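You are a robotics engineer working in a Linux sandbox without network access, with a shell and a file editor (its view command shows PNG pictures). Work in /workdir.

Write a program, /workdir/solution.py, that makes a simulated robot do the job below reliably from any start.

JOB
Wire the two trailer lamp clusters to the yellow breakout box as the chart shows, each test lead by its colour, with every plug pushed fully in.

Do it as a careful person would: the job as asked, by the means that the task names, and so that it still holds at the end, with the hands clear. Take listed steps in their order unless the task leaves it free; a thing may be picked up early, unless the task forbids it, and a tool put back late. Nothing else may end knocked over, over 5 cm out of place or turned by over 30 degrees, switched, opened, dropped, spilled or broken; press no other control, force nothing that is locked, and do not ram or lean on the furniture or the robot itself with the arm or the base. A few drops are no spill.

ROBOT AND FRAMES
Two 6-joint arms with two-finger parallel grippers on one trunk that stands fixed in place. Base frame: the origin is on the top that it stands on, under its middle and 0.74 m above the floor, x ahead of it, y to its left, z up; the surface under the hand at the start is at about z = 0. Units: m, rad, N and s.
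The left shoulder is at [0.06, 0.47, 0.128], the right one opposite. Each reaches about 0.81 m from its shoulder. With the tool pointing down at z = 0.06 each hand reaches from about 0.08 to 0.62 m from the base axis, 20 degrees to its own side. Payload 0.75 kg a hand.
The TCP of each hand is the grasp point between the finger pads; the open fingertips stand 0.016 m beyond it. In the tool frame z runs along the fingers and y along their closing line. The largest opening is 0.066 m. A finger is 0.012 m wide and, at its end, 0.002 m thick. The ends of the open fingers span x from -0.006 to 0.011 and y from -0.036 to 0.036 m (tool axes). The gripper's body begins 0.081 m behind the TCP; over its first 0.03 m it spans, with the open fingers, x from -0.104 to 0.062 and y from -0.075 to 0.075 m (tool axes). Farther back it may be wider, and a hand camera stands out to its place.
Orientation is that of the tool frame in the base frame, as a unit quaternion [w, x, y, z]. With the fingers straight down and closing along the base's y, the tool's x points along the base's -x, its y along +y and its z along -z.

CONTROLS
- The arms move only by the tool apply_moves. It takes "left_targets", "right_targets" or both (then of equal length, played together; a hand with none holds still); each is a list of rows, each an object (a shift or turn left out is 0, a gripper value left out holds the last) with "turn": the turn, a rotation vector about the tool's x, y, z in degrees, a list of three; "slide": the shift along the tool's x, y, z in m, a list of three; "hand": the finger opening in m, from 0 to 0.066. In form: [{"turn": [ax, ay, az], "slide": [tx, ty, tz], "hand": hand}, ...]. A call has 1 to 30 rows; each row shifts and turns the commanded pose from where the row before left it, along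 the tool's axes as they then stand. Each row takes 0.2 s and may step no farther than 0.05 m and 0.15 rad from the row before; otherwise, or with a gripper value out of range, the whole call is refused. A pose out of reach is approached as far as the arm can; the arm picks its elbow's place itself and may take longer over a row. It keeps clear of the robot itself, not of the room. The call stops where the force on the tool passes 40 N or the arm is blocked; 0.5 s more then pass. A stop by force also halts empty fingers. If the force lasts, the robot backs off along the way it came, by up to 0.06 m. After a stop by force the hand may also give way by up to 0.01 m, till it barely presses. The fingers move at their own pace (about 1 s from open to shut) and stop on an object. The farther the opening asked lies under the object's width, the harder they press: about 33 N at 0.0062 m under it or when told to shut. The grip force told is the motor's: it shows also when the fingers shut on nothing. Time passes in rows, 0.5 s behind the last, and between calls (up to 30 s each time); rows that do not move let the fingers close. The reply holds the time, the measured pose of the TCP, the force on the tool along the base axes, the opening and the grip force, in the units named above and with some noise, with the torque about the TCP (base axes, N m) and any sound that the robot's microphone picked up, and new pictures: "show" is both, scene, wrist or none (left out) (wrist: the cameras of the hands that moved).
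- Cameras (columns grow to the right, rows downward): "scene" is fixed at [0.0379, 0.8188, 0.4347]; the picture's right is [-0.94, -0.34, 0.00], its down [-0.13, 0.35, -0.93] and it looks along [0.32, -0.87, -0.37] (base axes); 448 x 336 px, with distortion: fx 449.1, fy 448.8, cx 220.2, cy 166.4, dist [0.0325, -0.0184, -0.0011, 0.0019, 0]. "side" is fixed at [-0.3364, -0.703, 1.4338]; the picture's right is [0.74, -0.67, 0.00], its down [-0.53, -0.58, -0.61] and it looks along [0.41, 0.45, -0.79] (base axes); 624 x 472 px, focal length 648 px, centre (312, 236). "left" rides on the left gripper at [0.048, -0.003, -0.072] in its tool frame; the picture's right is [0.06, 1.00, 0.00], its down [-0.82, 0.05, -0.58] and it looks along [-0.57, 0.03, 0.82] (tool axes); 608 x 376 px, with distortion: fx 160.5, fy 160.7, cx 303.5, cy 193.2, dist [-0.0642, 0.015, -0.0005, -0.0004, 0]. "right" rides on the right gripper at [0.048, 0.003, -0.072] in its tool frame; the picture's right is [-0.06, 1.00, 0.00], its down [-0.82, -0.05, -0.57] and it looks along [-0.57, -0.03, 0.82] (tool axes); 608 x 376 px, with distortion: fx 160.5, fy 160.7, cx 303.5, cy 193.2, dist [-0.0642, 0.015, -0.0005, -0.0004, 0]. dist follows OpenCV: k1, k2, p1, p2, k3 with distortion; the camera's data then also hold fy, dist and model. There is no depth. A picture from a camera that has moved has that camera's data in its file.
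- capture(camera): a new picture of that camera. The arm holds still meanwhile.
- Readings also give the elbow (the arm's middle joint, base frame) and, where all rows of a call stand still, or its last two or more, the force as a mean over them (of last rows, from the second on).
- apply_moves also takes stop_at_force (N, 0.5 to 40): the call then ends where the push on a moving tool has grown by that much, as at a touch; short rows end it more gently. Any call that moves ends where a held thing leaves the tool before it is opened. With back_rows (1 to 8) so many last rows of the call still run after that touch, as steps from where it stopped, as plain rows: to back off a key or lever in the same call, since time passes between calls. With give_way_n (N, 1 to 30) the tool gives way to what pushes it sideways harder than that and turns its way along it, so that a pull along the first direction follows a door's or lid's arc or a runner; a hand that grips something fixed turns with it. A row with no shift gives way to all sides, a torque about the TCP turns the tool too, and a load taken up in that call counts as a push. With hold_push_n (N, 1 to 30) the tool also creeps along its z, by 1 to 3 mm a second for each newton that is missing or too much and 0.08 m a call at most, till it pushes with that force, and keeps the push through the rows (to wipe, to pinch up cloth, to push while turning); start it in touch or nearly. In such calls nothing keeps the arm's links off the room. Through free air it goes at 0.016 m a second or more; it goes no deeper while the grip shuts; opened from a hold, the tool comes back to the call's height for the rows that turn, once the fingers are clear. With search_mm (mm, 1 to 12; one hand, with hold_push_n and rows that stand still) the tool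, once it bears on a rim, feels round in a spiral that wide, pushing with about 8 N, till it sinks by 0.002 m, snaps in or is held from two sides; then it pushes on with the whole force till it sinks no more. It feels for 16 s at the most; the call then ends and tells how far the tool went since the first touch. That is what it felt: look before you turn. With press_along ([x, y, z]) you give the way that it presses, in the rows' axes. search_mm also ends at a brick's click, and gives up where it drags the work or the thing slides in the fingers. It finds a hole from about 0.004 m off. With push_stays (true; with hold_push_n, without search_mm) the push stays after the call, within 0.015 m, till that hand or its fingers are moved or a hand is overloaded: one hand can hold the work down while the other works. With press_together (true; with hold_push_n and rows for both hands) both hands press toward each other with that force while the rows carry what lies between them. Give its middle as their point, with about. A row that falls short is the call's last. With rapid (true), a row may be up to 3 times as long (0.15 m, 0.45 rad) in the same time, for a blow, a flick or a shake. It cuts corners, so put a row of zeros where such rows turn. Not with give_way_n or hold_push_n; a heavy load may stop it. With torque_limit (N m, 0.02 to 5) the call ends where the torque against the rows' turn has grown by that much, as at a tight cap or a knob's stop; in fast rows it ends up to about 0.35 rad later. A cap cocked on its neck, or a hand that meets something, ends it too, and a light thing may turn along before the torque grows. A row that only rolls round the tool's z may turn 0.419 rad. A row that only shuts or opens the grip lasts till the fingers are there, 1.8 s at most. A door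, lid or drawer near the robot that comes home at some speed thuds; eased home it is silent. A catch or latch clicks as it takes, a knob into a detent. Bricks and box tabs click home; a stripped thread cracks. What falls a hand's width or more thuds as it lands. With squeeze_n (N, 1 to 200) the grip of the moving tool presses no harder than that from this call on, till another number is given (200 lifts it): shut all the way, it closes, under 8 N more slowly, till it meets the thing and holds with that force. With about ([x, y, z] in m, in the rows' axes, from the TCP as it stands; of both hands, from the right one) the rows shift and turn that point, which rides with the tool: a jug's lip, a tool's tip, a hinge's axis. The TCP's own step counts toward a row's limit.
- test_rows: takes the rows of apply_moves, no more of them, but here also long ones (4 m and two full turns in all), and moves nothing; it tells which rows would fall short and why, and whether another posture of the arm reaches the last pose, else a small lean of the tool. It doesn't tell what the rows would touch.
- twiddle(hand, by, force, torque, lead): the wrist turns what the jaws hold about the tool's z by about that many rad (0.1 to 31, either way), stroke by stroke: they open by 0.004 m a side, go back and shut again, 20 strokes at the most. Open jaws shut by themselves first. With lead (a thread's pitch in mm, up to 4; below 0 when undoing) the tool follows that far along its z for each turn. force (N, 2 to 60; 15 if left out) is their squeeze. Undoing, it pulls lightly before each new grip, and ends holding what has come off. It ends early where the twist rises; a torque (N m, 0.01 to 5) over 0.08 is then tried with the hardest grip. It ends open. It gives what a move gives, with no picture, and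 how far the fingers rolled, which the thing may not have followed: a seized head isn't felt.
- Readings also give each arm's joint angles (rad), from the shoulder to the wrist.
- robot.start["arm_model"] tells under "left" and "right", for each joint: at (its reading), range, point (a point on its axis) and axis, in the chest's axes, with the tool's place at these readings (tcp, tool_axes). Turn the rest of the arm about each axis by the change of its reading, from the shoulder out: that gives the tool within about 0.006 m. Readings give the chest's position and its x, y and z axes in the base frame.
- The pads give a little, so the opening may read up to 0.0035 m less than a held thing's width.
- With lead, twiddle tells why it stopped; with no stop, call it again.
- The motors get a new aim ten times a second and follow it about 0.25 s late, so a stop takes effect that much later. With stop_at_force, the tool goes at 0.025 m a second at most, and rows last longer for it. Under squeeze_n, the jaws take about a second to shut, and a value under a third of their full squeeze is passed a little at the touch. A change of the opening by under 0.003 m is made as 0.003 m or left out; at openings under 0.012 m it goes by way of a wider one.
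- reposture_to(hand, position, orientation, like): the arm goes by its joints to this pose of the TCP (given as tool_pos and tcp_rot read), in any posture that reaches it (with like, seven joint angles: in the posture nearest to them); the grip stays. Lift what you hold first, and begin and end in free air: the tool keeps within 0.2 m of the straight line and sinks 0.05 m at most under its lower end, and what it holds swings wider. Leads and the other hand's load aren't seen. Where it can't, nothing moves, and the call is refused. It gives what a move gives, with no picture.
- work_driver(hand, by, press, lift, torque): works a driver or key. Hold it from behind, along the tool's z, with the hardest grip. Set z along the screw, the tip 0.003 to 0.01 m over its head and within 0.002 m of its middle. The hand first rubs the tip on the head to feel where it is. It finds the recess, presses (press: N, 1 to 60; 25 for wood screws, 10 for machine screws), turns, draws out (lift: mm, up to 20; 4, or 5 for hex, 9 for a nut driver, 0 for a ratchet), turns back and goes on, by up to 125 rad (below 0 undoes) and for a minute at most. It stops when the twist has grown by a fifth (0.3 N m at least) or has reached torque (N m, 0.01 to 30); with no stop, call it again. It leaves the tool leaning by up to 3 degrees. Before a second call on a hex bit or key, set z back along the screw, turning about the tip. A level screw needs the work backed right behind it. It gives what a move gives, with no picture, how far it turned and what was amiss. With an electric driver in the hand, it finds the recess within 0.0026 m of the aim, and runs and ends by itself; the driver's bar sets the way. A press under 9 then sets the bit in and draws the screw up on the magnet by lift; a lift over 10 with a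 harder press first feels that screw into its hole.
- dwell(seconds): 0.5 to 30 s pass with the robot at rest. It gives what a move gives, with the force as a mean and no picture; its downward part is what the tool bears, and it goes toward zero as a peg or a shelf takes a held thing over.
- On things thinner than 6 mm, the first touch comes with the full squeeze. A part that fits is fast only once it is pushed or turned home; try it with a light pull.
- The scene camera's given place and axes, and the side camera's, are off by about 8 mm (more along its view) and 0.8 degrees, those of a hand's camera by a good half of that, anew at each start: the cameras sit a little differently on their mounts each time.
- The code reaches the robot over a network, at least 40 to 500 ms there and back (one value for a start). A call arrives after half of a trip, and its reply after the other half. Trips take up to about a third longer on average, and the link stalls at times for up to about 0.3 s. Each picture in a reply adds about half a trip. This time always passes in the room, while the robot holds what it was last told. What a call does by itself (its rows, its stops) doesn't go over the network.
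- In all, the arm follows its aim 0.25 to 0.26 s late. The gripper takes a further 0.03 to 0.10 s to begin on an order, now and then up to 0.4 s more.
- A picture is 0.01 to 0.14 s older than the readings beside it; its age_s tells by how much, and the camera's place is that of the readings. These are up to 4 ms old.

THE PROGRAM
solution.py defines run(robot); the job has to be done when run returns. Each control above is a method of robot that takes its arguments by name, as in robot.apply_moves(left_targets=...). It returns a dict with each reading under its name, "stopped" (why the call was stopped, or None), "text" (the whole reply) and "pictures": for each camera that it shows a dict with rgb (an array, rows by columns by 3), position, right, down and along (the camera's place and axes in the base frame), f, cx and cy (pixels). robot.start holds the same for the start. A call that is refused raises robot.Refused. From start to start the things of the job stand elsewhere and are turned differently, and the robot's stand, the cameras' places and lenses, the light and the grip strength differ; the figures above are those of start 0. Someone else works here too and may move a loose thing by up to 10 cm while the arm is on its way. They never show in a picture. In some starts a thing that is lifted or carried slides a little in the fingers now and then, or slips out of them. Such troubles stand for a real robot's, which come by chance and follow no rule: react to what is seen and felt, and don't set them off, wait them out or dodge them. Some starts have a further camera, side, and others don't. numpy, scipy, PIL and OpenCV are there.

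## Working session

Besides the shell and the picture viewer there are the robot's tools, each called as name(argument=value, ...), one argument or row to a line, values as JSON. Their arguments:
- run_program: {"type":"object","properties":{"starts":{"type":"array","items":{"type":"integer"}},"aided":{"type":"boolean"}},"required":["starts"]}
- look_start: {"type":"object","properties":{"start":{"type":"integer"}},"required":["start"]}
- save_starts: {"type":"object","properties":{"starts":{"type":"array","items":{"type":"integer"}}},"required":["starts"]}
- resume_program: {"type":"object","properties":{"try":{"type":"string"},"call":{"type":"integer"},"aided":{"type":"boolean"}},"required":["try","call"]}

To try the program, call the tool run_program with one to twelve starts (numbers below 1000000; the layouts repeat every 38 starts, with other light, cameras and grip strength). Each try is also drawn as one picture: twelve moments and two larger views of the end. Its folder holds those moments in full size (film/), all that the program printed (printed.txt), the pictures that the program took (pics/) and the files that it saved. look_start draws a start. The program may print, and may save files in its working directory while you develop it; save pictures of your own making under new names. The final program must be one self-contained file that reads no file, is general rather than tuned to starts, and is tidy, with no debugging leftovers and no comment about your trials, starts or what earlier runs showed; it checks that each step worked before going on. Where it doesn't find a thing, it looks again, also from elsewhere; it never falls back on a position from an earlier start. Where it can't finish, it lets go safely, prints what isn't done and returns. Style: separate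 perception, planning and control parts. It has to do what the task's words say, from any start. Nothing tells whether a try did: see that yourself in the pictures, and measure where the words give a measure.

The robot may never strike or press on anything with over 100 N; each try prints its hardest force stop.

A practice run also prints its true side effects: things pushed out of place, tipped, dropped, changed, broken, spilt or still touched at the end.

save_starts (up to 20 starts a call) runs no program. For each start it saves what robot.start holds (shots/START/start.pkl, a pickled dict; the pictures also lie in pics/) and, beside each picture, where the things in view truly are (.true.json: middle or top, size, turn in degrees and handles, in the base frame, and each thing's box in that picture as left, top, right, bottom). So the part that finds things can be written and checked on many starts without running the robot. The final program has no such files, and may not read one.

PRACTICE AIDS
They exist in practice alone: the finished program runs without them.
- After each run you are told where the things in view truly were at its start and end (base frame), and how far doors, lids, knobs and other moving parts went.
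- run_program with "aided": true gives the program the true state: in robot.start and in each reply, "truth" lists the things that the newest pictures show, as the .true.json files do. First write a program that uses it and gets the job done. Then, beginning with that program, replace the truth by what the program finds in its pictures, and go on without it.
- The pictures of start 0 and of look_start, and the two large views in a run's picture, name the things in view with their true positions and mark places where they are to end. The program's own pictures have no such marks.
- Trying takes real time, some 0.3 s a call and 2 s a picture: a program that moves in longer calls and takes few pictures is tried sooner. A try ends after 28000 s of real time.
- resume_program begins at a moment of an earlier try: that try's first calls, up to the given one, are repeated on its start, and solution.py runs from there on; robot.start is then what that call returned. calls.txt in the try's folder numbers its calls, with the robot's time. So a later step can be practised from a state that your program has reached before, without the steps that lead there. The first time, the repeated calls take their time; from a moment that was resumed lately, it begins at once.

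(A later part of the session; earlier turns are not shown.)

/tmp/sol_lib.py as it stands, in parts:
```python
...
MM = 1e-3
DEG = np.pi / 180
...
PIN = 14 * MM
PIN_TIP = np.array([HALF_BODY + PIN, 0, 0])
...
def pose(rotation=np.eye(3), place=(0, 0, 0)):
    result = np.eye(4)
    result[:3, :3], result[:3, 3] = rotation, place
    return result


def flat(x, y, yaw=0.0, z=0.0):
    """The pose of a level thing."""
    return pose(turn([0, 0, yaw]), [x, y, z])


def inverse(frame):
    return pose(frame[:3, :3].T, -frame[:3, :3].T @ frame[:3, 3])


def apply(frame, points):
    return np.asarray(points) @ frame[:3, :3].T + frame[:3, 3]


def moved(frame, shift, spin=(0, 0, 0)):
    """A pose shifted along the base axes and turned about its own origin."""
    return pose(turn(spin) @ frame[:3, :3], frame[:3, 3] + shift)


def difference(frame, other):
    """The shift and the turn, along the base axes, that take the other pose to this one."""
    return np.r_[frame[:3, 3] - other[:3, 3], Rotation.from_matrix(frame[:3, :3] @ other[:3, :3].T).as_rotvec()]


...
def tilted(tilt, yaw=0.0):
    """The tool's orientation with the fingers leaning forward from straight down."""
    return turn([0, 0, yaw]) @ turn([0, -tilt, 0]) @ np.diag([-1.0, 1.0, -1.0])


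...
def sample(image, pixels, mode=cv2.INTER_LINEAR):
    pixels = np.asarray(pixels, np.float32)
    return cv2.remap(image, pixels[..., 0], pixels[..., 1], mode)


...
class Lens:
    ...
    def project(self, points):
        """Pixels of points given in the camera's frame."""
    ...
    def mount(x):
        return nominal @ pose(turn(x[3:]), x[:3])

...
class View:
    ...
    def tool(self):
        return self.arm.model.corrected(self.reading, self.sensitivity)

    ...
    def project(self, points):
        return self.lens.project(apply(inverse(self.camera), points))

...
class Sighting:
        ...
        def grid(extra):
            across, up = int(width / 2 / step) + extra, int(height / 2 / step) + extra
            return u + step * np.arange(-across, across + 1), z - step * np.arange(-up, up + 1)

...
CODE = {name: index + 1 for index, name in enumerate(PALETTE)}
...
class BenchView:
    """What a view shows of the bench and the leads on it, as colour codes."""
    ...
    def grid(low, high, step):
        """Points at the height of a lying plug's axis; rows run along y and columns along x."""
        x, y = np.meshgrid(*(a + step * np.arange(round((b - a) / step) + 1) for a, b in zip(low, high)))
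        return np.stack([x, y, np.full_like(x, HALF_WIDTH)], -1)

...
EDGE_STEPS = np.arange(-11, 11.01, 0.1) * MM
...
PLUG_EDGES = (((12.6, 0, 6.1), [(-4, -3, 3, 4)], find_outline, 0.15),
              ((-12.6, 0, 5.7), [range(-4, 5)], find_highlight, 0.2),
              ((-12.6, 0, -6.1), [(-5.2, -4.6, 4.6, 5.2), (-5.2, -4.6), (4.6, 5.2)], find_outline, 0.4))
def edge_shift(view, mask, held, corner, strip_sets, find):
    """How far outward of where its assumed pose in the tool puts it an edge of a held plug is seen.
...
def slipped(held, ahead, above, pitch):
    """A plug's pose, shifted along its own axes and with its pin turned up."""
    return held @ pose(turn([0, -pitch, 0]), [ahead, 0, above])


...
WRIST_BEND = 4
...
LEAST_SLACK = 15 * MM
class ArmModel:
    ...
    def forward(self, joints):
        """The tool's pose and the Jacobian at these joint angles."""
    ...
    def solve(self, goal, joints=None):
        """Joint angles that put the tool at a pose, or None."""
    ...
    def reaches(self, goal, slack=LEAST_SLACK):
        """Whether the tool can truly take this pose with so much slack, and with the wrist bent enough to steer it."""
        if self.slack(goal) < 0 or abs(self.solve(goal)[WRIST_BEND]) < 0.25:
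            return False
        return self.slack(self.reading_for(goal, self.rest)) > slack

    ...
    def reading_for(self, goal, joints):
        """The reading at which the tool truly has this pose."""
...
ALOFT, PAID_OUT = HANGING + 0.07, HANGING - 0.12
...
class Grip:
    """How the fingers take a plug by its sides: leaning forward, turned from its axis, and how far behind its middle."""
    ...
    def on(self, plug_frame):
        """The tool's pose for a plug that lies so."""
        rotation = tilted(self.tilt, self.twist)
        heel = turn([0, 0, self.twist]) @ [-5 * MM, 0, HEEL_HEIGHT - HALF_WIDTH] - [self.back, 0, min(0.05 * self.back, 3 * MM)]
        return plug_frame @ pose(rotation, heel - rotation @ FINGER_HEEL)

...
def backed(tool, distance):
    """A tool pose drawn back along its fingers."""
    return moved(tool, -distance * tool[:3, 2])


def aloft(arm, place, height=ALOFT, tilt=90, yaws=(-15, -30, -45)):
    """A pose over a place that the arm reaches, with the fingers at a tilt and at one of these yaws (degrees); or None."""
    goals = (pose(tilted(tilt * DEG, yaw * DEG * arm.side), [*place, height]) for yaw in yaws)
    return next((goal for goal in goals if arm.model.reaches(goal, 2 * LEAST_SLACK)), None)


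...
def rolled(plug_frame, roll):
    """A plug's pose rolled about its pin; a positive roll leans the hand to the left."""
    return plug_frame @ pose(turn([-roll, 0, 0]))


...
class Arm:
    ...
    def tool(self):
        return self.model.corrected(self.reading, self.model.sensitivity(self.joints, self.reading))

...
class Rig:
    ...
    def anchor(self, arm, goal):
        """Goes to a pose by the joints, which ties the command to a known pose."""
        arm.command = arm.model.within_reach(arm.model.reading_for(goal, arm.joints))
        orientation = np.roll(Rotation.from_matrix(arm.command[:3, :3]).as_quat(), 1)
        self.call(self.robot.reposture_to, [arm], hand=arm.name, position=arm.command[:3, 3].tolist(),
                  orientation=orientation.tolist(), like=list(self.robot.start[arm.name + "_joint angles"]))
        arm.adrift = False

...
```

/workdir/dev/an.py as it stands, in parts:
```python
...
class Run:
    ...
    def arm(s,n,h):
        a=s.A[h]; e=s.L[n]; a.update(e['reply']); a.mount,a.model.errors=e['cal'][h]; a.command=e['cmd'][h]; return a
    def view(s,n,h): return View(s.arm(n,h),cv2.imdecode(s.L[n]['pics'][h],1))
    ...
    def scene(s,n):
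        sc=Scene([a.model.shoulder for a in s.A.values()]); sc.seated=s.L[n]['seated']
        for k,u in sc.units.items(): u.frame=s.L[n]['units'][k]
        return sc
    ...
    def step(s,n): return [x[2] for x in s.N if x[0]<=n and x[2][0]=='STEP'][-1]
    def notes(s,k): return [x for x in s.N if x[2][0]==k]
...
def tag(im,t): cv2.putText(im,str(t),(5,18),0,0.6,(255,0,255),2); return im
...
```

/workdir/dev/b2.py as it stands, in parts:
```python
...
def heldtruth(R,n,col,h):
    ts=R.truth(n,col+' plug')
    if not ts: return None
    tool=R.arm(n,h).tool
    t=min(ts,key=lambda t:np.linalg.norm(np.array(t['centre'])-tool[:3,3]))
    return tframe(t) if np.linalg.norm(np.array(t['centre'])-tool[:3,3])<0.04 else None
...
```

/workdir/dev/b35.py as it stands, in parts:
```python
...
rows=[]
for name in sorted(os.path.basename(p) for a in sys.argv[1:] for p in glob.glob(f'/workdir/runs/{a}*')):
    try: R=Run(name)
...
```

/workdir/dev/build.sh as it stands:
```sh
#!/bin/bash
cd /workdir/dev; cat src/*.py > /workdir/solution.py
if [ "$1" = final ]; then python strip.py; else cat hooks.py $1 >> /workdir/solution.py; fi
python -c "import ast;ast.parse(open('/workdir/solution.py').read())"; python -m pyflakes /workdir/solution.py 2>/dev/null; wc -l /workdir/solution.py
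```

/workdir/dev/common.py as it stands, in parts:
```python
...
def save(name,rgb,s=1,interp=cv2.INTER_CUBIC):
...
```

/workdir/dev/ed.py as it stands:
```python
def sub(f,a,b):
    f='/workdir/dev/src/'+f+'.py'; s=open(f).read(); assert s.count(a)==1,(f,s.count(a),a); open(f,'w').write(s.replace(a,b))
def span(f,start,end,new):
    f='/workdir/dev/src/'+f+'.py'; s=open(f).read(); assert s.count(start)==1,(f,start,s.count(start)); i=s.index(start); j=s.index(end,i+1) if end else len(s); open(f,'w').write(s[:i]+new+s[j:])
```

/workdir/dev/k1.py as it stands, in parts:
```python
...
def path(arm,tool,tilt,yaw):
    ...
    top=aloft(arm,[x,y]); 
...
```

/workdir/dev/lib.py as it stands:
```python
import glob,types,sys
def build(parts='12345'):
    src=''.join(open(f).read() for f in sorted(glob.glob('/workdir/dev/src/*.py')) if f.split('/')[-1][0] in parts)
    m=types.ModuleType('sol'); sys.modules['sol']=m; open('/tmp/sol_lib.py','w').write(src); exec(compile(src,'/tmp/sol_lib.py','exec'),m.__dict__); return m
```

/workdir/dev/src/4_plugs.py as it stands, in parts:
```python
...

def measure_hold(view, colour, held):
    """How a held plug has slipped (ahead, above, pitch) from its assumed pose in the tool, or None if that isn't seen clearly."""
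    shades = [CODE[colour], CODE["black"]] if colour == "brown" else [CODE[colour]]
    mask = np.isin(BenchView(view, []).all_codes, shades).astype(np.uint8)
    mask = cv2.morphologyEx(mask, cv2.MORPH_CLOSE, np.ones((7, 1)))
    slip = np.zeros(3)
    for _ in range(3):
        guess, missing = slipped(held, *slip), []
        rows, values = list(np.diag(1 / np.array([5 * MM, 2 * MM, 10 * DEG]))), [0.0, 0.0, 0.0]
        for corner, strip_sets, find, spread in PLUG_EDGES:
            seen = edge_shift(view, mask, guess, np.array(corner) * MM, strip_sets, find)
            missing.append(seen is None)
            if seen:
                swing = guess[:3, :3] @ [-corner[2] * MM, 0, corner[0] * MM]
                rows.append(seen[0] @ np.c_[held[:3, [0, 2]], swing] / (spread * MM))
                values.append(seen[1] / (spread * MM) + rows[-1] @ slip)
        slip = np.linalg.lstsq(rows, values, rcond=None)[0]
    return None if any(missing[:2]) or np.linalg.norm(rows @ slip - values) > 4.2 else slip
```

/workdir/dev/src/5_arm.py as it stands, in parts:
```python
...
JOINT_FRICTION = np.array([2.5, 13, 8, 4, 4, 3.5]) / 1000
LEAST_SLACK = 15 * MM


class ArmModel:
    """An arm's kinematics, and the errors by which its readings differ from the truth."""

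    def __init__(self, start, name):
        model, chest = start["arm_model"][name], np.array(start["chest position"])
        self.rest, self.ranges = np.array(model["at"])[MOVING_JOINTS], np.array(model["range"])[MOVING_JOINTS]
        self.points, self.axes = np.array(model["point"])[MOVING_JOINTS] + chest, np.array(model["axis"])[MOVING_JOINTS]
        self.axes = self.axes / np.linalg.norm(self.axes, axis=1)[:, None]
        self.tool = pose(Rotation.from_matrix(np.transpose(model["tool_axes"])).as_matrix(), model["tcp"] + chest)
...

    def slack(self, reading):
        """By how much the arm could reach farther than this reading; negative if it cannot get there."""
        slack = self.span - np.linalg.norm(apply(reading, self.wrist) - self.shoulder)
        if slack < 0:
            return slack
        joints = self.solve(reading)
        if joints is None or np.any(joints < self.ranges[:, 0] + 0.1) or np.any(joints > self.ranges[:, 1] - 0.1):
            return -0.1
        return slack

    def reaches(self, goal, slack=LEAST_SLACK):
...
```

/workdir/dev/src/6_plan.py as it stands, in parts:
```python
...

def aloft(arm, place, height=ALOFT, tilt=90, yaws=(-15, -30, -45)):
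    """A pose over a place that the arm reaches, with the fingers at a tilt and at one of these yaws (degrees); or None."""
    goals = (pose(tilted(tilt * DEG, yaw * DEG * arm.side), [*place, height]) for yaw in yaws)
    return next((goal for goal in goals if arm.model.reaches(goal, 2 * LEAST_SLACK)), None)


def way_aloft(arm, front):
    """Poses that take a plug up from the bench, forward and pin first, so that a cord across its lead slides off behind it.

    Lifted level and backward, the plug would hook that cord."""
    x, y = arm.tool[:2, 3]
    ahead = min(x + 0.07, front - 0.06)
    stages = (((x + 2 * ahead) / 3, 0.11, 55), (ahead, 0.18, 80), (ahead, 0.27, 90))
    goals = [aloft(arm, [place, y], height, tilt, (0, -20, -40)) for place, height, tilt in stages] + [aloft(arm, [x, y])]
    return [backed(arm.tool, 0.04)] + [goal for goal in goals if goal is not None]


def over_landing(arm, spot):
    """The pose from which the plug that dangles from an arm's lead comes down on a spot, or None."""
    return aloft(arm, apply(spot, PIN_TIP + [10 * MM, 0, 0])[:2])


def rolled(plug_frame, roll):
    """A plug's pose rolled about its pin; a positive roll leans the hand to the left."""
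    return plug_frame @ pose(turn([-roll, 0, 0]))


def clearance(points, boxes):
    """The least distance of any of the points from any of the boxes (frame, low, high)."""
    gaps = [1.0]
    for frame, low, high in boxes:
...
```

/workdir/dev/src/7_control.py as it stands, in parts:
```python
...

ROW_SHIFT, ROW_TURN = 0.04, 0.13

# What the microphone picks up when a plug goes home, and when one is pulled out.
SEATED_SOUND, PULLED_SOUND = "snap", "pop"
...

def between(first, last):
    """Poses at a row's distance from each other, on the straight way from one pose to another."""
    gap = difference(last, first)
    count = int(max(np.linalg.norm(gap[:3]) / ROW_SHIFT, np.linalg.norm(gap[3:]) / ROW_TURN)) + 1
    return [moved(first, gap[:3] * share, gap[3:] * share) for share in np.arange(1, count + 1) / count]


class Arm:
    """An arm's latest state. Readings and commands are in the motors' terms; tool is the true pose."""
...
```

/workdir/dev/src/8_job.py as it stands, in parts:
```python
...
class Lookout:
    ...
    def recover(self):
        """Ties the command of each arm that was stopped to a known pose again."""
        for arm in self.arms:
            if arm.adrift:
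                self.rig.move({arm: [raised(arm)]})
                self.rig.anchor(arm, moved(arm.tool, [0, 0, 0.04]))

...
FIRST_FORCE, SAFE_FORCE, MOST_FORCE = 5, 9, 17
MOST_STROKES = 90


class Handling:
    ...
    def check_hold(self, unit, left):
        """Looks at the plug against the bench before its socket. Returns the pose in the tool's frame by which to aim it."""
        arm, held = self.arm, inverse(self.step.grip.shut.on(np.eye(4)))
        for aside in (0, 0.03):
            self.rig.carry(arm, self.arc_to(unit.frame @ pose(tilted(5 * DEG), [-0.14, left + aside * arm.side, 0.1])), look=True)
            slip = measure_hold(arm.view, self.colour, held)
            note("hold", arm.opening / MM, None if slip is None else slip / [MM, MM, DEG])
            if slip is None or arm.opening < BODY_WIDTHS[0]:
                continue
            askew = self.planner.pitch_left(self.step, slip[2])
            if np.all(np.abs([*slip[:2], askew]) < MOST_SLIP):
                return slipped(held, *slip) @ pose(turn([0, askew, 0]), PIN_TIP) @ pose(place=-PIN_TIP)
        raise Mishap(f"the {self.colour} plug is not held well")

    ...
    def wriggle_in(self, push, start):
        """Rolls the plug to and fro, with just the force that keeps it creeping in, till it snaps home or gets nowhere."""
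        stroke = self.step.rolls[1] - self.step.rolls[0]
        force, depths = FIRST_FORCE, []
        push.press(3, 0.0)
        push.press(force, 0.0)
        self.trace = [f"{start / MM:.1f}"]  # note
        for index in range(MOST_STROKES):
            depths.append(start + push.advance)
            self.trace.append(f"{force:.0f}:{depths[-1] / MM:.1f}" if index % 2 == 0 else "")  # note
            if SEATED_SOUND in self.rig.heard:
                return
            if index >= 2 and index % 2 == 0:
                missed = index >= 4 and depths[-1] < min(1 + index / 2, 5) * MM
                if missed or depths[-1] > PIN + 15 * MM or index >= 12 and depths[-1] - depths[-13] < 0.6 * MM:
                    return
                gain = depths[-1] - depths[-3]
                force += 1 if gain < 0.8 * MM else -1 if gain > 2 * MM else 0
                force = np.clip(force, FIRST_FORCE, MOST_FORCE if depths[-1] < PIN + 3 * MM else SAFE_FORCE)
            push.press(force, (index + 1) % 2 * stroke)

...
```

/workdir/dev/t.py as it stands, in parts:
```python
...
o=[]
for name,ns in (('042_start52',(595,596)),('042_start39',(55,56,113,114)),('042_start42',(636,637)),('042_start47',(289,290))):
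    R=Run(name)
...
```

```bash
cd /workdir/dev; cat > b36.py <<'E'
from b2 import *
def dbg(view,colour,held):
    shades = [CODE[colour], CODE["black"]] if colour == "brown" else [CODE[colour]]
    mask = np.isin(BenchView(view, []).all_codes, shades).astype(np.uint8)
    mask = cv2.morphologyEx(mask, cv2.MORPH_CLOSE, np.ones((7, 1)))
    slip = np.zeros(3)
    for _ in range(3):
        guess, missing = slipped(held, *slip), []
        rows, values = list(np.diag(1 / np.array([5 * MM, 2 * MM, 10 * DEG]))), [0.0, 0.0, 0.0]
        ss=[]
        for corner, strip_sets, find, spread in PLUG_EDGES:
            seen = edge_shift(view, mask, guess, np.array(corner) * MM, strip_sets, find)
            ss.append(None if seen is None else round(seen[1]/MM,1))
            if seen:
                swing = guess[:3, :3] @ [-corner[2] * MM, 0, corner[0] * MM]
                rows.append(seen[0] @ np.c_[held[:3, [0, 2]], swing] / (spread * MM))
                values.append(seen[1] / (spread * MM) + rows[-1] @ slip)
        slip = np.linalg.lstsq(rows, values, rcond=None)[0]
        print('   ',ss,slip/[MM,MM,DEG],round(np.linalg.norm(rows @ slip - values),1))
    edge=apply(guess,np.array(PLUG_EDGES[1][0])*MM); ray=(edge-view.arm.mount[:3,3])*[1,0,1]; out=np.cross(ray,held[:3,1])/np.linalg.norm(ray)
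    pts=edge+EDGE_STEPS[:,None]*out+np.arange(-4,5)[:,None,None]*MM*held[:3,1]
    print('   ',np.round(sample(view.image,view.lens.project(apply(inverse(view.arm.mount),pts))).mean((0,2))[::6]).astype(int))
R=Run('042_start39')
for n,t,w in R.notes('hold'):
    st=R.step(n)
    if st[1]!='black': continue
    print(n,w[2]); dbg(R.view(n,st[2]),'black',inverse(Grip(st[6][0]*DEG,0,0).on(np.eye(4))))
E
python b36.py
```

```text
55 None
    [np.float64(-2.0), np.float64(-3.5), np.float64(1.7)] [ 2.1 -4.   4.8] 2.7
    [np.float64(-0.1), np.float64(-0.3), np.float64(-9.5)] [ 32.5 -20.9  17.3] 16.8
    [np.float64(-0.0), np.float64(-1.0), np.float64(-7.0)] [ 40.5 -25.   24.2] 21.3
    [13 13 13 12 12 10  9  8  8  7  7  7  8 14 23 31 35 34 25 12  6  5  5  6  6  6  6  6  6  7  6  7  7  7  7  7  7]
56 None
    [np.float64(-2.1), np.float64(-3.5), np.float64(-1.4)] [13.  -9.8  7.9] 7.6
    [np.float64(-0.2), np.float64(-1.1), np.float64(-2.0)] [ 14.1 -10.8  10.5] 8.6
    [np.float64(-0.2), np.float64(-0.3), np.float64(-2.3)] [ 14.5 -11.   10.5] 8.7
    [43 29 16 12 12 12 12 11 10 10  9  8  8  8 10 19 31 38 37 24  9  5  6  5  5  5  5  5  5  5  5  6  6  6  6  7  8]
84 None
    [np.float64(0.3), np.float64(-0.1), np.float64(-5.9)] [ 20.6 -10.7   7.4] 9.2
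    [None, np.float64(-0.5), np.float64(-3.4)] [13.   1.5 35.7] 4.7
    [None, np.float64(-0.8), np.float64(1.2)] [ 9.8  1.9 32.3] 4.0
    [23 14 10 10  8  8  8  6  6  6  6  6  6  6 12 23 31 32 24 10  6  7  7  7  7  8  9 10 11 11 11 11 12 13 15 17 18]
85 [ 7.2 -3.9  2.4]
    [None, np.float64(-0.0), np.float64(-1.5)] [3.3 0.2 8.2] 1.1
    [np.float64(-2.6), np.float64(-0.1), np.float64(-0.5)] [ 7.4 -3.7  3.2] 3.2
    [np.float64(-0.4), np.float64(-0.2), np.float64(-0.7)] [ 7.2 -3.9  2.4] 3.4
    [57 48 30 16 12 12 12 10  8  7  7  7  7  6  8 13 25 35 37 26 10  6  7  7  7  7  8  9  9  9 10 10 11 12 14 15 16]
113 None
    [np.float64(0.2), np.float64(-0.1), np.float64(-8.6)] [ 30.1 -15.8  10.2] 13.6
    [None, np.float64(-0.8), np.float64(-3.6)] [15.   1.9 43.1] 5.6
    [None, np.float64(-1.1), np.float64(1.2)] [11.5  2.5 40.7] 5.0
    [14 11 10 11 10 10  9  8  7  6  6  6  6  9 18 27 32 28 16  7  6  6  7  8  8  9  9 10 10 10 10 12 12 13 15 16 16]
114 None
    [None, np.float64(-0.2), np.float64(-0.6)] [1.5 0.1 4.5] 0.6
    [None, np.float64(-0.0), np.float64(0.1)] [1.2 0.1 3.6] 0.5
    [None, np.float64(-0.0), np.float64(-0.1)] [1.3 0.1 3.8] 0.5
    [61 60 58 39 20 12 11 11 10  9  8  7  6  6  6  8 17 29 33 26  9  4  5  6  5  6  6  7  7  7  8  9 10 12 14 16 17]
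147 [ 2.9 -0.6 -0.8]
    [np.float64(0.6), np.float64(1.3), np.float64(-1.7)] [ 3.1 -0.6 -0.9] 0.9
    [np.float64(-0.0), np.float64(-0.1), np.float64(-0.2)] [ 3.1 -0.7 -0.7] 0.9
    [np.float64(-0.0), np.float64(-0.0), np.float64(-0.2)] [ 2.9 -0.6 -0.8] 0.8
    [67 65 49 25 12 10 10  9  8  8  6  5  5  5  5  9 19 31 35 26 11  6  8  8  8  9 10 12 13 13 15 18 21 24 25 30 64]
222 [ 0.7  0.2 -7.9]
    [np.float64(-0.8), np.float64(2.4), np.float64(-1.2)] [ 0.1  0.4 -8.2] 0.9
    [np.float64(0.1), np.float64(-0.0), np.float64(0.2)] [-0.3  0.7 -7.9] 0.9
    [np.float64(-0.0), np.float64(0.1), np.float64(-0.2)] [ 0.7  0.2 -7.9] 0.8
    [ 65  32  12  16  20  17  12   9   7   5   5   5   5   7   9  13  21  33  42  33  12   5   6   7   6   7   8  10  13  16  19  31  84 161 198 200 198]
```

```bash
cd /workdir/dev; cat > t.py <<'E'
from b2 import *
R=Run('042_start39'); o=[]; o2=[]
pal=np.uint8([[255,0,255],[200,200,200],[0,0,0],[0,0,255],[0,255,0],[255,255,0],[150,80,0],[255,0,0]])
for n in (55,56,84,113,114,147):
    st=R.step(n); v=R.view(n,st[2]); held=inverse(Grip(st[6][0]*DEG,0,0).on(np.eye(4)))
    c=BenchView(v,[]).all_codes
    px=v.lens.project(apply(inverse(v.arm.mount),held[:3,3][None]))[0].astype(int)
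    sl=np.s_[px[1]-40:px[1]+40,px[0]-20:px[0]+20]
    im=np.uint8(255*(np.clip(v.image[sl],0,255)/255)**0.5); im=cv2.resize(im,None,fx=5,fy=5,interpolation=cv2.INTER_CUBIC)
    m=cv2.resize(pal[c[sl]],None,fx=5,fy=5,interpolation=cv2.INTER_NEAREST)
    for corner,_,_,_ in PLUG_EDGES:
        for y in (-5,5):
            p=(v.lens.project(apply(inverse(v.arm.mount),apply(held,np.array([[corner[0],y,corner[2]]])*MM)))[0]-px+[20.5,40.5])*5
            for I in (im,m): cv2.circle(I,tuple(int(q) for q in p),2,(0,255,255),-1)
    o.append(tag(im[::-1,::-1].copy(),n)); o2.append(m[::-1,::-1].copy())
save('a',grid(o+o2,6))
E
python t.py
```

```text
(no output)
```

View /workdir/view/a.png

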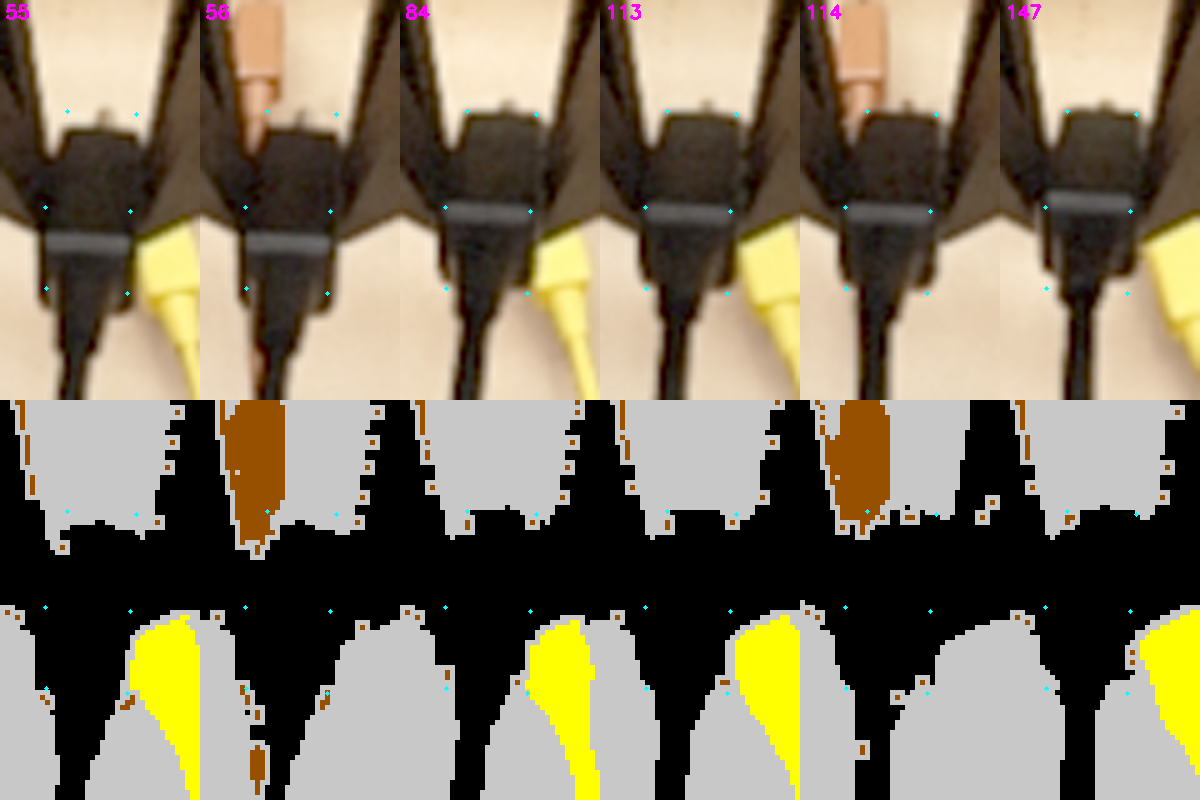

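```bash
cd /workdir/dev; cat > b37.py <<'E'
from b2 import *
import glob,inspect,sol
src=inspect.getsource(sol.measure_hold)
def variant(thr):
    s=src.replace('def measure_hold','def mh').replace('''    mask = np.isin(BenchView(view, []).all_codes, shades).astype(np.uint8)
''','''    bench=BenchView(view, []); mask = (np.isin(bench.all_codes, shades) | (colour in ("black","brown")) & np.all(view.image < %f * bench.bench_colour, -1)).astype(np.uint8)
'''%thr)
    g=dict(vars(sol)); exec(s,g); return g['mh']
V=[measure_hold,variant(0.3),variant(0.45)]
res=[]
for name in sorted(os.path.basename(p) for a in sys.argv[1:] for p in glob.glob(f'/workdir/runs/{a}*')):
    try: R=Run(name)
    except Exception: continue
    for n,t,w in R.notes('hold'):
        st=R.step(n)
        if st[1] not in('black','brown') or w[1]<10: continue
        v=R.view(n,st[2]); held=inverse(Grip(st[6][0]*DEG,0,0).on(np.eye(4)))
        out=[f(v,st[1],held) for f in V]; out=[np.full(3,np.nan) if o is None else o/[MM,MM,DEG] for o in out]
        f=heldtruth(R,n,st[1],st[2]); tr=np.full(3,np.nan)
        if f is not None: d=inverse(R.arm(n,st[2]).tool@held)@f; tr=np.r_[d[[0,2],3]/MM,np.arcsin(d[2,0])/DEG]
        res.append((name,n,st[1],np.array(out),tr))
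for c in('black','brown'):
    r=[x for x in res if x[2]==c]; A=np.array([x[3] for x in r]); T=np.array([x[4] for x in r])
    print(c,len(r),np.isnan(A[:,:,0]).sum(0))
    for k in range(3): print('  err',np.nanmedian(A[:,k]-T,0),np.nanstd(A[:,k]-T,0).round(2).tolist())
    for x in r:
        if np.isnan(x[3]).any() or np.ptp(x[3],axis=0)[0]>1.5: print('  ',x[0][:3],x[0][9:],x[1],*x[3],'T',x[4])
E
python b37.py 038 039 042
```

```text
black 101 [14  4  4]
  err [-0.2 -0.6  0.8] [4.2, 2.13, 15.34]
  err [-0.2 -0.4  0.8] [3.92, 2.02, 14.67]
  err [-0.2 -0.4  0.8] [3.92, 2.0, 14.67]
   038 16 449 [nan nan nan] [nan nan nan] [nan nan nan] T [12.  -7.7  0.3]
   038 16 494 [nan nan nan] [nan nan nan] [nan nan nan] T [ -3.5  -9.2 -48.9]
   038 16 495 [nan nan nan] [nan nan nan] [nan nan nan] T [ -4.5  -9.  -49.1]
   038 16 524 [nan nan nan] [nan nan nan] [nan nan nan] T [  3.    2.1 -13.7]
   038 16 822 [12.  -2.8  1.3] [ 7.2 -0.3 -0.3] [ 7.2 -0.3 -0.3] T [ 10.5   1.4 -21.6]
   038 16 843 [10.2 -1.8  0.5] [ 7.5 -0.5  0. ] [ 7.5 -0.5  0. ] T [ 10.9   1.3 -22.5]
   038 16 894 [ 2.5 -2.   1.1] [-0.2 -0.5 -0. ] [-0.2 -0.5 -0. ] T [  3.1   1.4 -22.2]
   038 23 239 [ 1.5 -1.7  3.2] [-1.2 -0.2  2. ] [-1.2 -0.2  2. ] T [ -9.8  -4.1 -20.9]
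   038 29 222 [nan nan nan] [1.6 0.2 0.2] [1.6 0.2 0.2] T [-2.3 -1.   0.3]
   042 39 55 [nan nan nan] [-1.6 -2.   3.7] [-1.6 -2.   3.7] T [-4.3 -4.2  3.5]
   042 39 56 [nan nan nan] [-0.9 -2.5  4. ] [-0.9 -2.5  4. ] T [-3.7 -4.2  4.1]
   042 39 84 [nan nan nan] [ 1.9 -0.9  1.2] [ 1.7 -0.8  1.2] T [-2.5 -1.5  0.4]
   042 39 85 [ 7.2 -3.9  2.4] [ 1.9 -0.8  1.5] [ 1.9 -0.8  1.5] T [-2.9 -1.7 -0. ]
   042 39 113 [nan nan nan] [ 1.9 -1.   1.2] [ 1.9 -1.   1.2] T [-2.2 -1.7  0.6]
   042 39 114 [nan nan nan] [ 1.7 -0.8  1.4] [ 1.7 -0.8  1.4] T [-2.1 -2.1  0.3]
   042 42 636 [nan nan nan] [ 3.7 -0.2  1.7] [3.4 0.  1.6] T [4.1 1.1 1.2]
   042 42 637 [nan nan nan] [ 3.8 -0.2  1.7] [ 3.8 -0.2  1.7] T [4.3 1.3 0.7]
   042 52 595 [nan nan nan] [ 5.5 -0.5  3.6] [ 5.5 -0.5  3.6] T [5.2 2.1 1.4]
   042 52 596 [nan nan nan] [ 6.2 -1.2  5.6] [ 5.4 -0.4  3.5] T [5.8 2.7 1. ]
brown 106 [12 16 13]
  err [1.3 0.1 0.9] [4.76, 2.17, 9.42]
  err [1.3 0.1 0.9] [4.51, 2.01, 9.06]
  err [ 1.5 -0.   0.9] [4.47, 2.12, 9.57]
   038 35 335 [-12.8   1.9  -9.4] [nan nan nan] [nan nan nan] T [ -1.1   1.1 -14. ]
   038 35 359 [nan nan nan] [nan nan nan] [nan nan nan] T [ -0.6   1.2 -13.7]
   038 35 384 [nan nan nan] [nan nan nan] [nan nan nan] T [ -1.    1.  -13.6]
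   038 35 480 [nan nan nan] [nan nan nan] [nan nan nan] T [ 12.6   2.8 -14.7]
   038 35 481 [ 7.2  2.4 -2.7] [nan nan nan] [nan nan nan] T [ 12.4   2.2 -15.1]
   038 35 608 [nan nan nan] [nan nan nan] [ 2.2 -2.4  0.7] T [ -0.8   1.1 -14.6]
   038 35 631 [nan nan nan] [ 2.1 -3.8 -5.3] [ 2.9 -3.3 -2.5] T [ -0.9   1.1 -14.5]
   038 35 656 [ 6.3 -4.   0.5] [nan nan nan] [ 1.9 -2.5 -0.7] T [  0.1   0.8 -14.6]
   038 35 678 [ 5.9 -3.9  0.4] [nan nan nan] [ 2.2 -2.6 -0.7] T [ -0.9   1.1 -14.6]
   038 35 700 [ 6.4 -4.8 -2.5] [-0.1 -1.6 -0.9] [ 2.  -2.5 -1.2] T [ -0.2   1.4 -14.7]
   038 36 145 [nan nan nan] [nan nan nan] [nan nan nan] T [  5.7   1.4 -42.4]
   038 36 210 [nan nan nan] [nan nan nan] [nan nan nan] T [ -7.5  -7.9 -56.2]
   038 36 211 [nan nan nan] [nan nan nan] [nan nan nan] T [ -7.1  -8.5 -56.2]
   038 36 363 [nan nan nan] [nan nan nan] [nan nan nan] T [-13.1  -2.9 -20.1]
   038 36 364 [nan nan nan] [nan nan nan] [nan nan nan] T [-13.3  -2.9 -19.5]
   038 36 466 [9.1 3.6 5.1] [9.  3.5 4.7] [ 6.3  2.6 13.6] T [  5.2   3.4 -39. ]
   038 36 467 [nan nan nan] [nan nan nan] [nan nan nan] T [  5.1   3.1 -39.3]
   038 36 527 [ 8.5  5.5 -4.9] [nan nan nan] [nan nan nan] T [  9.2   0.6 -35.1]
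   038 36 528 [nan nan nan] [nan nan nan] [nan nan nan] T [  9.1   1.4 -35.6]
```

```bash
cd /workdir/dev; grep -E "STEP|locate|push|refind" ../runs/042_start43/notes.txt | grep -A4 "(left," | cut -c1-420 | sed -E 's/ t[0-9]+ / /' | grep -v "^--"; cat b23.py
```

```text
186 STEP yellow left (left,TURN) (0.391,0.167) 0 (30,0,0) (0,24) 0.0303 0 (0.333,0.148)
227 locate 6 (1.37,-0.0704,-0.00849) 0.399
293 push 0.3 5:0.5 5:4.7 5:8.1 5:9.1 5:10.1 5:11.7 5:11.4 6:11.8 7:12.0 8:13.1 8:13.4 9:14.0 10:16.8 9:17.1 9:17.8 9:18.6 9:19.6 9:20.4 9:21.3 9:21.7 9:22.2 9:22.5 9:23.6 9:24.3 9:25.8 9:27.2 9:28.2 30.1 SNAP
300 STEP yellow left (box,L) (0.339,0.172) -45 (30,20,0) (0,-24) -19.7 0 False
317 locate 9 (0.0968,0.984,0.316) 0.324
341 STEP black left (left,TAIL) (0.401,0.424) -17 (30,-20,0) (0,-24) 0.633 0.00418 (0.333,0.149)
369 STEP black left (left,TAIL) (0.381,0.376) -23 (30,-20,0) (0,-24) 0.695 0.00731 (0.333,0.149)
377 STEP blue left (left,FOG) (0.369,-0.027) -3 (30,0,0) (0,-24) 1.61 0.0784 (0.333,0.119)
418 locate 4 (15.3,5.82,-0.581) -4.38
434 push -1.0 5:-1.0 5:-1.1 6:-1.1 -1.1 MISS
440 locate 6 (-2.19,-0.655,0.117) 0.0211
472 push 0.8 5:2.2 5:6.1 5:7.4 5:9.3 5:9.8 6:10.1 7:10.9 8:11.4 9:11.8 10:12.9 10:13.9 10:15.3 15.3 SNAP
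777 STEP black left (left,TAIL) (0.4,0.407) -33 (30,0,0) (0,24) 2.49 0.00209 (0.334,0.0996)
815 STEP black left (box,58L) (0.236,0.206) -41 (30,0,0) (0,-24) 0.484 0 (0.364,0.39)
856 locate 5 (-0.347,0.141,0.751) 0.0491
879 push 1.2 5:4.2 5:7.9 5:9.2 5:9.5 6:10.4 6:11.3 6:12.2 12.5 SNAP
884 STEP black left (left,TAIL) (0.372,0.389) 39 (30,0,0) (0,24) -20 0 False
901 locate 4 (-0.0163,-0.00846,0.393) -0.143
918 push 0.7 5:1.1 5:1.1 6:2.1 2.1 MISS
924 locate 4 (0.0314,-0.362,0.661) 0.174
952 push 0.7 5:3.5 5:6.0 5:7.7 5:8.5 6:9.2 7:10.0 8:10.8 9:12.0 9:13.0 13.0 SNAP
from an import *
import glob
for a in sys.argv[1:]:
  for p in sorted(glob.glob('/workdir/runs/%s*'%a)):
    if not os.path.exists(p+'/log2.pkl'): continue
    R=Run(os.path.basename(p)); n0=R.notes('STEP')[0][0]; u0=R.L[n0]['units']; u1=R.L[-1]['units']
    print(p[14:],' | '.join('%s %3.0f %3.0f %3.0f°'%(k[0],*((u1[k]-u0[k])[:2,3]/MM),wrap(heading(u1[k])-heading(u0[k]))/DEG) for k in u0))
```

```bash
cd /workdir/dev; cat > b38.py <<'E'
import glob,re,numpy as np
rows=[]
for p in sorted(glob.glob('/workdir/runs/03[5-9]*/notes.txt')+glob.glob('/workdir/runs/04*/notes.txt')):
    mx=[]
    for l in open(p):
        w=l.split()
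        if len(w)>2 and w[2]=='STEP': st=w[5]; 
        if len(w)>4 and w[2]=='push' and ':' in l:
            F=[float(x.split(':')[0]) for x in w if ':' in x]; d=float(w[-2])
            if w[-1]=='SNAP' or d>9: rows.append((p[14:25],st,max(F),len(F),d,w[-1],l))
print(len(rows)); F=np.array([r[2] for r in rows]); print(np.unique(F,return_counts=True)); print(np.percentile([r[3] for r in rows],[50,90,99,100]))
for r in rows:
    if r[4]>17 or r[5]=='MISS' or r[2]>12: print(r[0],r[1],' '.join(r[6].split()[3:])[-210:])
E
python b38.py
```

```text
638
(array([ 5.,  6.,  7.,  8.,  9., 10., 11., 12., 13., 14., 15.]), array([118,  95,  96, 104,  94,  60,  32,  24,  10,   4,   1]))
[ 8. 12. 15. 27.]
035_start11 (box,58L) -0.0 5:2.3 5:4.8 5:6.3 5:7.0 6:7.3 7:7.6 8:8.0 9:8.4 10:9.0 11:9.3 12:10.0 13:10.9 13:11.7 11.7 SNAP
035_start11 (left,TURN) 1.2 5:4.4 5:8.3 5:11.6 5:12.9 5:13.5 6:14.5 6:16.6 5:17.7 17.7 SNAP
035_start3/ (box,R) 0.4 5:6.3 5:10.6 5:13.5 5:14.0 6:14.3 7:14.9 8:15.5 9:16.9 9:17.9 17.9 SNAP
035_start34 (box,54G) 1.2 5:3.2 5:5.4 5:5.9 6:6.2 7:8.6 6:9.2 7:9.7 8:9.9 9:10.5 10:10.9 11:11.3 12:11.7 13:13.3 13:14.5 14.5 SNAP
035_start7/ (box,58R) -0.1 5:1.1 5:3.3 5:3.9 6:5.2 6:6.2 6:6.4 7:7.0 8:7.6 9:7.9 10:8.3 11:8.9 12:9.3 13:10.3 13:11.1 14:12.7 12.7 SNAP
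037_start17 (box,L) 0.9 5:2.5 5:3.8 5:4.6 5:5.0 6:6.1 6:6.6 7:6.9 8:7.4 9:8.2 10:8.5 11:9.0 12:9.4 13:10.2 13:11.3 13:11.9 12.6 SNAP
037_start17 (left,TAIL) 1.5 5:4.5 5:5.7 5:8.8 5:10.9 5:11.8 5:13.1 5:13.3 6:13.9 7:14.3 8:14.9 9:15.9 9:16.9 17.3 SNAP
037_start24 (box,L) 0.2 5:0.5 5:4.0 5:5.1 5:6.6 5:7.7 5:8.0 6:8.4 7:8.5 8:9.2 9:9.5 10:9.9 11:10.2 12:11.0 13:11.7 14:12.7 12.9 SNAP
038_start16 (box,58R) 1.9 5:5.2 5:9.1 5:11.1 5:12.0 5:12.5 6:13.6 6:14.1 7:14.9 8:15.7 8:16.6 8:17.1 17.8 SNAP
038_start16 (left,TAIL) 1.0 5:4.1 5:6.9 5:10.6 5:10.9 6:11.1 7:11.8 8:14.7 7:14.8 8:14.8 9:15.0 10:15.0 11:14.8 12:14.9 14.9 MISS
038_start18 (left,TURN) 0.2 5:4.1 5:5.7 5:6.2 6:7.2 6:9.0 6:10.0 6:10.4 7:10.8 8:11.1 9:11.8 10:12.4 11:13.2 12:14.3 12:16.1 17.7 SNAP
038_start18 (box,58R) 0.1 5:2.5 5:3.9 5:4.3 6:5.6 6:6.5 6:6.9 7:7.2 8:7.6 9:8.1 10:8.6 11:9.2 12:9.7 13:11.1 13:13.2 13.2 SNAP
038_start23 (left,TURN) -0.8 5:-0.4 5:2.1 5:3.7 5:4.5 5:5.4 5:6.5 5:7.0 6:7.5 7:8.0 8:8.5 9:8.8 10:9.6 11:9.9 12:10.4 13:11.3 13:12.0 12.3 SNAP
038_start29 (left,TAIL) 0.9 5:5.3 5:6.8 5:6.6 6:6.8 7:7.0 8:10.1 7:10.7 8:11.2 9:11.7 10:12.6 10:13.6 10:14.1 11:15.0 11:15.7 12:16.3 13:17.4 9:17.7 9:18.2 9:18.6 9:19.9 9:21.0 21.0 SNAP
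038_start30 (left,TAIL) 0.3 5:2.7 5:3.9 5:4.8 5:6.1 5:6.4 6:6.9 7:7.1 8:7.4 9:7.7 10:8.2 11:8.6 12:9.1 13:9.5 14:10.3 15:11.3 12.2 SNAP
038_start36 (right,TAIL) -5.6 5:-5.6 5:-3.9 5:4.2 5:22.4 5:23.5 5:23.1 6:23.5 7:23.7 8:23.8 9:24.0 9:24.3 9:24.8 9:24.8 9:25.3 9:31.6 31.6 MISS
038_start36 (right,TAIL) 0.6 5:1.9 5:6.3 5:7.0 6:7.2 7:7.6 8:7.9 9:8.3 10:8.8 11:9.5 12:10.8 12:12.1 12:12.7 13:14.4 14.4 SNAP
038_start36 (right,STOP) 0.4 5:8.8 5:14.5 5:15.9 5:16.8 5:17.5 6:19.2 6:20.2 20.2 SNAP
039_start3/ (box,R) 2.1 5:2.8 5:4.4 5:4.9 6:5.3 7:6.3 7:8.1 7:8.9 8:9.0 9:9.5 10:9.7 11:10.4 12:10.7 13:11.8 13:12.9 13.9 SNAP
039_start45 (left,TURN) 1.8 5:3.8 5:4.7 5:5.9 5:5.5 6:6.6 6:7.9 6:9.7 6:10.2 7:10.5 8:11.0 9:11.6 10:11.9 11:12.5 12:13.3 13:14.7 13:15.4 15.2 SNAP
039_start58 (box,58R) 0.8 5:0.8 5:3.1 5:4.6 5:5.2 6:5.8 7:7.0 7:8.1 7:8.7 8:9.1 9:9.5 10:9.9 11:10.4 12:10.8 13:11.6 14:12.6 12.7 SNAP
040_start52 (left,FOG) -6.6 5:-3.4 5:24.5 5:44.3 44.3 MISS
040_start52 (right,STOP) 0.5 5:1.0 5:0.9 6:3.4 5:4.2 5:6.4 5:6.8 6:7.6 7:7.7 8:8.2 9:8.3 10:8.9 11:9.6 12:10.2 13:11.2 11.2 SNAP
042_start39 (box,R) 0.7 5:1.6 5:4.6 5:5.3 6:5.6 7:6.7 7:8.6 7:9.2 8:9.5 9:9.9 10:10.3 11:10.6 12:11.2 13:11.9 14:12.8 14:13.8 13.8 SNAP
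042_start43 (left,TURN) 0.3 5:0.5 5:4.7 5:8.1 5:9.1 5:10.1 5:11.7 5:11.4 6:11.8 7:12.0 8:13.1 8:13.4 9:14.0 10:16.8 9:17.1 9:17.8 9:18.6 9:19.6 9:20.4 9:21.3 9:21.7 9:22.2 9:22.5 9:23.6 9:24.3 9:25.8 9:27.2 9:28.2 30.1 SNAP
```

```bash
cd /workdir/dev; mkdir -p old042; cp src/*.py old042/; cat > e.py <<'E'
from ed import *
sub('4_plugs','''    shades = [CODE[colour], CODE["black"]] if colour == "brown" else [CODE[colour]]
    mask = np.isin(BenchView(view, []).all_codes, shades).astype(np.uint8)
    mask = cv2.morphologyEx(mask, cv2.MORPH_CLOSE, np.ones((7, 1)))
''','''    bench = BenchView(view, [])
    mask = bench.all_codes == CODE[colour]
    if colour in ("black", "brown"):
        mask |= (bench.all_codes == CODE["black"]) | np.all(view.image < 0.45 * bench.bench_colour, -1)
    mask = cv2.morphologyEx(mask.astype(np.uint8), cv2.MORPH_CLOSE, np.ones((7, 1)))
''')
sub('8_job','        for aside in (0, 0.03):\n','        for aside in (0, 0.03, -0.025):\n')
sub('8_job','depths[-1] > PIN + 15 * MM','depths[-1] > PIN + MOST_SLIDE')
sub('8_job','MOST_STROKES = 90\n','MOST_STROKES, MOST_SLIDE = 90, 22 * MM\n')
sub('8_job','''                self.rig.anchor(arm, moved(arm.tool, [0, 0, 0.04]))''','''                self.rig.anchor(arm, pose(tilted(15 * DEG), arm.tool[:3, 3] + [0, 0, 0.04]))''')
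# between() moves to the base part, as planning needs it too
sub('7_control','''def between(first, last):
    """Poses at a row's distance from each other, on the straight way from one pose to another."""
    gap = difference(last, first)
    count = int(max(np.linalg.norm(gap[:3]) / ROW_SHIFT, np.linalg.norm(gap[3:]) / ROW_TURN)) + 1
    return [moved(first, gap[:3] * share, gap[3:] * share) for share in np.arange(1, count + 1) / count]


''','')
sub('7_control','''ROW_SHIFT, ROW_TURN = 0.04, 0.13

''','')
sub('5_arm','''LEAST_SLACK = 15 * MM

''','''LEAST_SLACK = 15 * MM
ROW_SHIFT, ROW_TURN = 0.04, 0.13


def between(first, last):
    """Poses at a row's distance from each other, on the straight way from one pose to another."""
    gap = difference(last, first)
    count = int(max(np.linalg.norm(gap[:3]) / ROW_SHIFT, np.linalg.norm(gap[3:]) / ROW_TURN)) + 1
    return [moved(first, gap[:3] * share, gap[3:] * share) for share in np.arange(1, count + 1) / count]

''')
sub('5_arm','''        if joints is None or np.any(joints < self.ranges[:, 0] + 0.1) or np.any(joints > self.ranges[:, 1] - 0.1):
            return -0.1
        return slack
''','''        return slack if self.allows(joints) else -0.1
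''')
sub('5_arm','''        joints = self.solve(reading)
        return slack if self.allows(joints) else -0.1
''','''        return slack if self.allows(self.solve(reading)) else -0.1
''')
sub('5_arm','''    def slack(self, reading):''','''    def allows(self, joints):
        return joints is not None and np.all((self.ranges[:, 0] + 0.1 < joints) & (joints < self.ranges[:, 1] - 0.1))

    def follow(self, joints, goal):
        """The joint angles after a straight move from these to a true pose; None if a joint ends or the wrist straightens on the way."""
        for reading in between(self.forward(joints)[0], self.reading_for(goal, joints)):
            joints = self.solve(reading, joints)
            if not self.allows(joints) or joints[WRIST_BEND] < 0.2:
                return None
        return joints

    def slack(self, reading):''')
span('6_plan','def aloft(arm, place','def rolled(','''def aloft(arm, place, height=ALOFT, tilt=90, yaws=(-15, -30, -45)):
    """The poses over a place that the arm reaches, with the fingers at a tilt and at these yaws (degrees)."""
    goals = (pose(tilted(tilt * DEG, yaw * DEG * arm.side), [*place, height]) for yaw in yaws)
    return (goal for goal in goals if arm.model.reaches(goal, 2 * LEAST_SLACK))


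def way_aloft(arm, front):
    """Poses that take a plug up from the bench, forward and pin first, so that a cord across its lead slides off behind it.

    Lifted level and backward, the plug would hook that cord."""
    x, y = arm.tool[:2, 3]
    ahead, level = min(x + 0.07, front - 0.06), (0, -20, -40)
    way = [backed(arm.tool, 0.04)]
    joints = arm.model.follow(arm.joints, way[0])
    joints = arm.joints if joints is None else joints
    for place, *stage in (((x + 2 * ahead) / 3, 0.11, 55, level), (ahead, 0.18, 80, level), (ahead, 0.27, 90, level), (x,)):
        for goal in (goal for inward in (0, 0.04, 0.08) for goal in aloft(arm, [place, y - inward * arm.side], *stage)):
            after = arm.model.follow(joints, goal)
            if after is not None:
                way, joints = way + [goal], after
                break
    return way


def over_landing(arm, spot):
    """The pose from which the plug that dangles from an arm's lead comes down on a spot, or None."""
    return next(aloft(arm, apply(spot, PIN_TIP + [10 * MM, 0, 0])[:2]), None)


''')
E
python e.py; ./build.sh; cat > b39.py <<'E'
from an import *
import glob,time
def old_way(arm,front):
    al=lambda *a: next(aloft(*a),None)
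    x, y = arm.tool[:2, 3]
    ahead = min(x + 0.07, front - 0.06)
    stages = (((x + 2 * ahead) / 3, 0.11, 55), (ahead, 0.18, 80), (ahead, 0.27, 90))
    goals = [al(arm, [place, y], height, tilt, (0, -20, -40)) for place, height, tilt in stages] + [al(arm, [x, y])]
    return [backed(arm.tool, 0.04)] + [goal for goal in goals if goal is not None]
def d(w): return ' '.join('(%d,%d,%d|%d)'%(*np.round(g[:3,3]*100),round(np.arctan2(g[1,2],g[0,2])/DEG)) for g in w)
tot=0;T=0
for name in sorted(os.path.basename(p) for a in sys.argv[1:] for p in glob.glob(f'/workdir/runs/{a}*')):
    try: R=Run(name)
    except Exception: continue
    for n,t,w in R.notes('grip'):
        st=R.step(n)
        if st[-1] is False or w[1]<1: continue
        a=R.arm(n,st[2]); f=R.scene(n).front; t=time.time(); w1=way_aloft(a,f); T=max(T,time.time()-t); w0=old_way(a,f); tot+=1
        last=over_landing(a,flat(*st[-1])); j=a.joints
        for g in w1+[last]:
            j=None if j is None or g is None else a.model.follow(j,g)
        if d(w0)!=d(w1) or j is None: print(name[:3],name[9:],n,st[2][0],'END-BAD' if j is None else '',d(w0),'\n      ->',d(w1))
print(tot,T)
E
python b39.py 037 038 039 042
```

```text
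2019 /workdir/solution.py
037 17 448 l  (41,41,6|10) (39,42,11|0) (38,42,18|0) (38,42,27|0) (42,42,53|-15) 
      -> (41,41,6|10) (39,42,11|0) (38,42,18|0) (38,42,27|0) (42,34,53|-15)
037 22 628 r  (35,-32,6|60) (38,-30,11|0) (39,-30,18|0) (39,-30,27|0) (36,-30,53|15) 
      -> (35,-32,6|60) (38,-30,11|40) (39,-30,18|40) (39,-30,27|40) (36,-30,53|30)
038 35 1442 r  (40,-29,6|44) (40,-28,11|0) (39,-28,18|0) (39,-28,27|0) (41,-28,53|15) 
      -> (40,-29,6|44) (40,-28,11|40) (39,-28,18|40) (39,-28,27|40) (41,-28,53|45)
038 36 1370 r  (41,-22,6|76) (40,-20,11|0) (40,-20,18|0) (40,-20,27|0) (41,-20,53|15) 
      -> (41,-22,6|76) (41,-20,53|15)
038 36 1395 r  (48,-27,6|85) (43,-25,11|0) (40,-25,18|0) (40,-25,27|0) (48,-25,53|15) 
      -> (48,-27,6|85) (40,-25,27|40) (48,-25,53|45)
039 36 170 l  (33,16,6|-102) (37,14,11|0) (40,14,18|0) (40,14,27|0) (33,14,53|-15) 
      -> (33,16,6|-102) (33,14,53|-15)
042 43 351 l  (39,44,6|-45) (39,43,11|-20) (39,43,18|0) (39,43,27|0) (40,43,53|-15) 
      -> (39,44,6|-45) (39,43,11|-20) (39,43,18|-20) (39,43,27|-20) (40,43,53|-15)
042 43 787 l  (38,42,6|-37) (39,41,11|0) (39,41,18|0) (39,41,27|0) (40,41,53|-15) 
      -> (38,42,6|-37) (39,41,11|-20) (39,41,18|-20) (39,41,27|-20) (40,41,53|-15)
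237 0.4764516353607178
```

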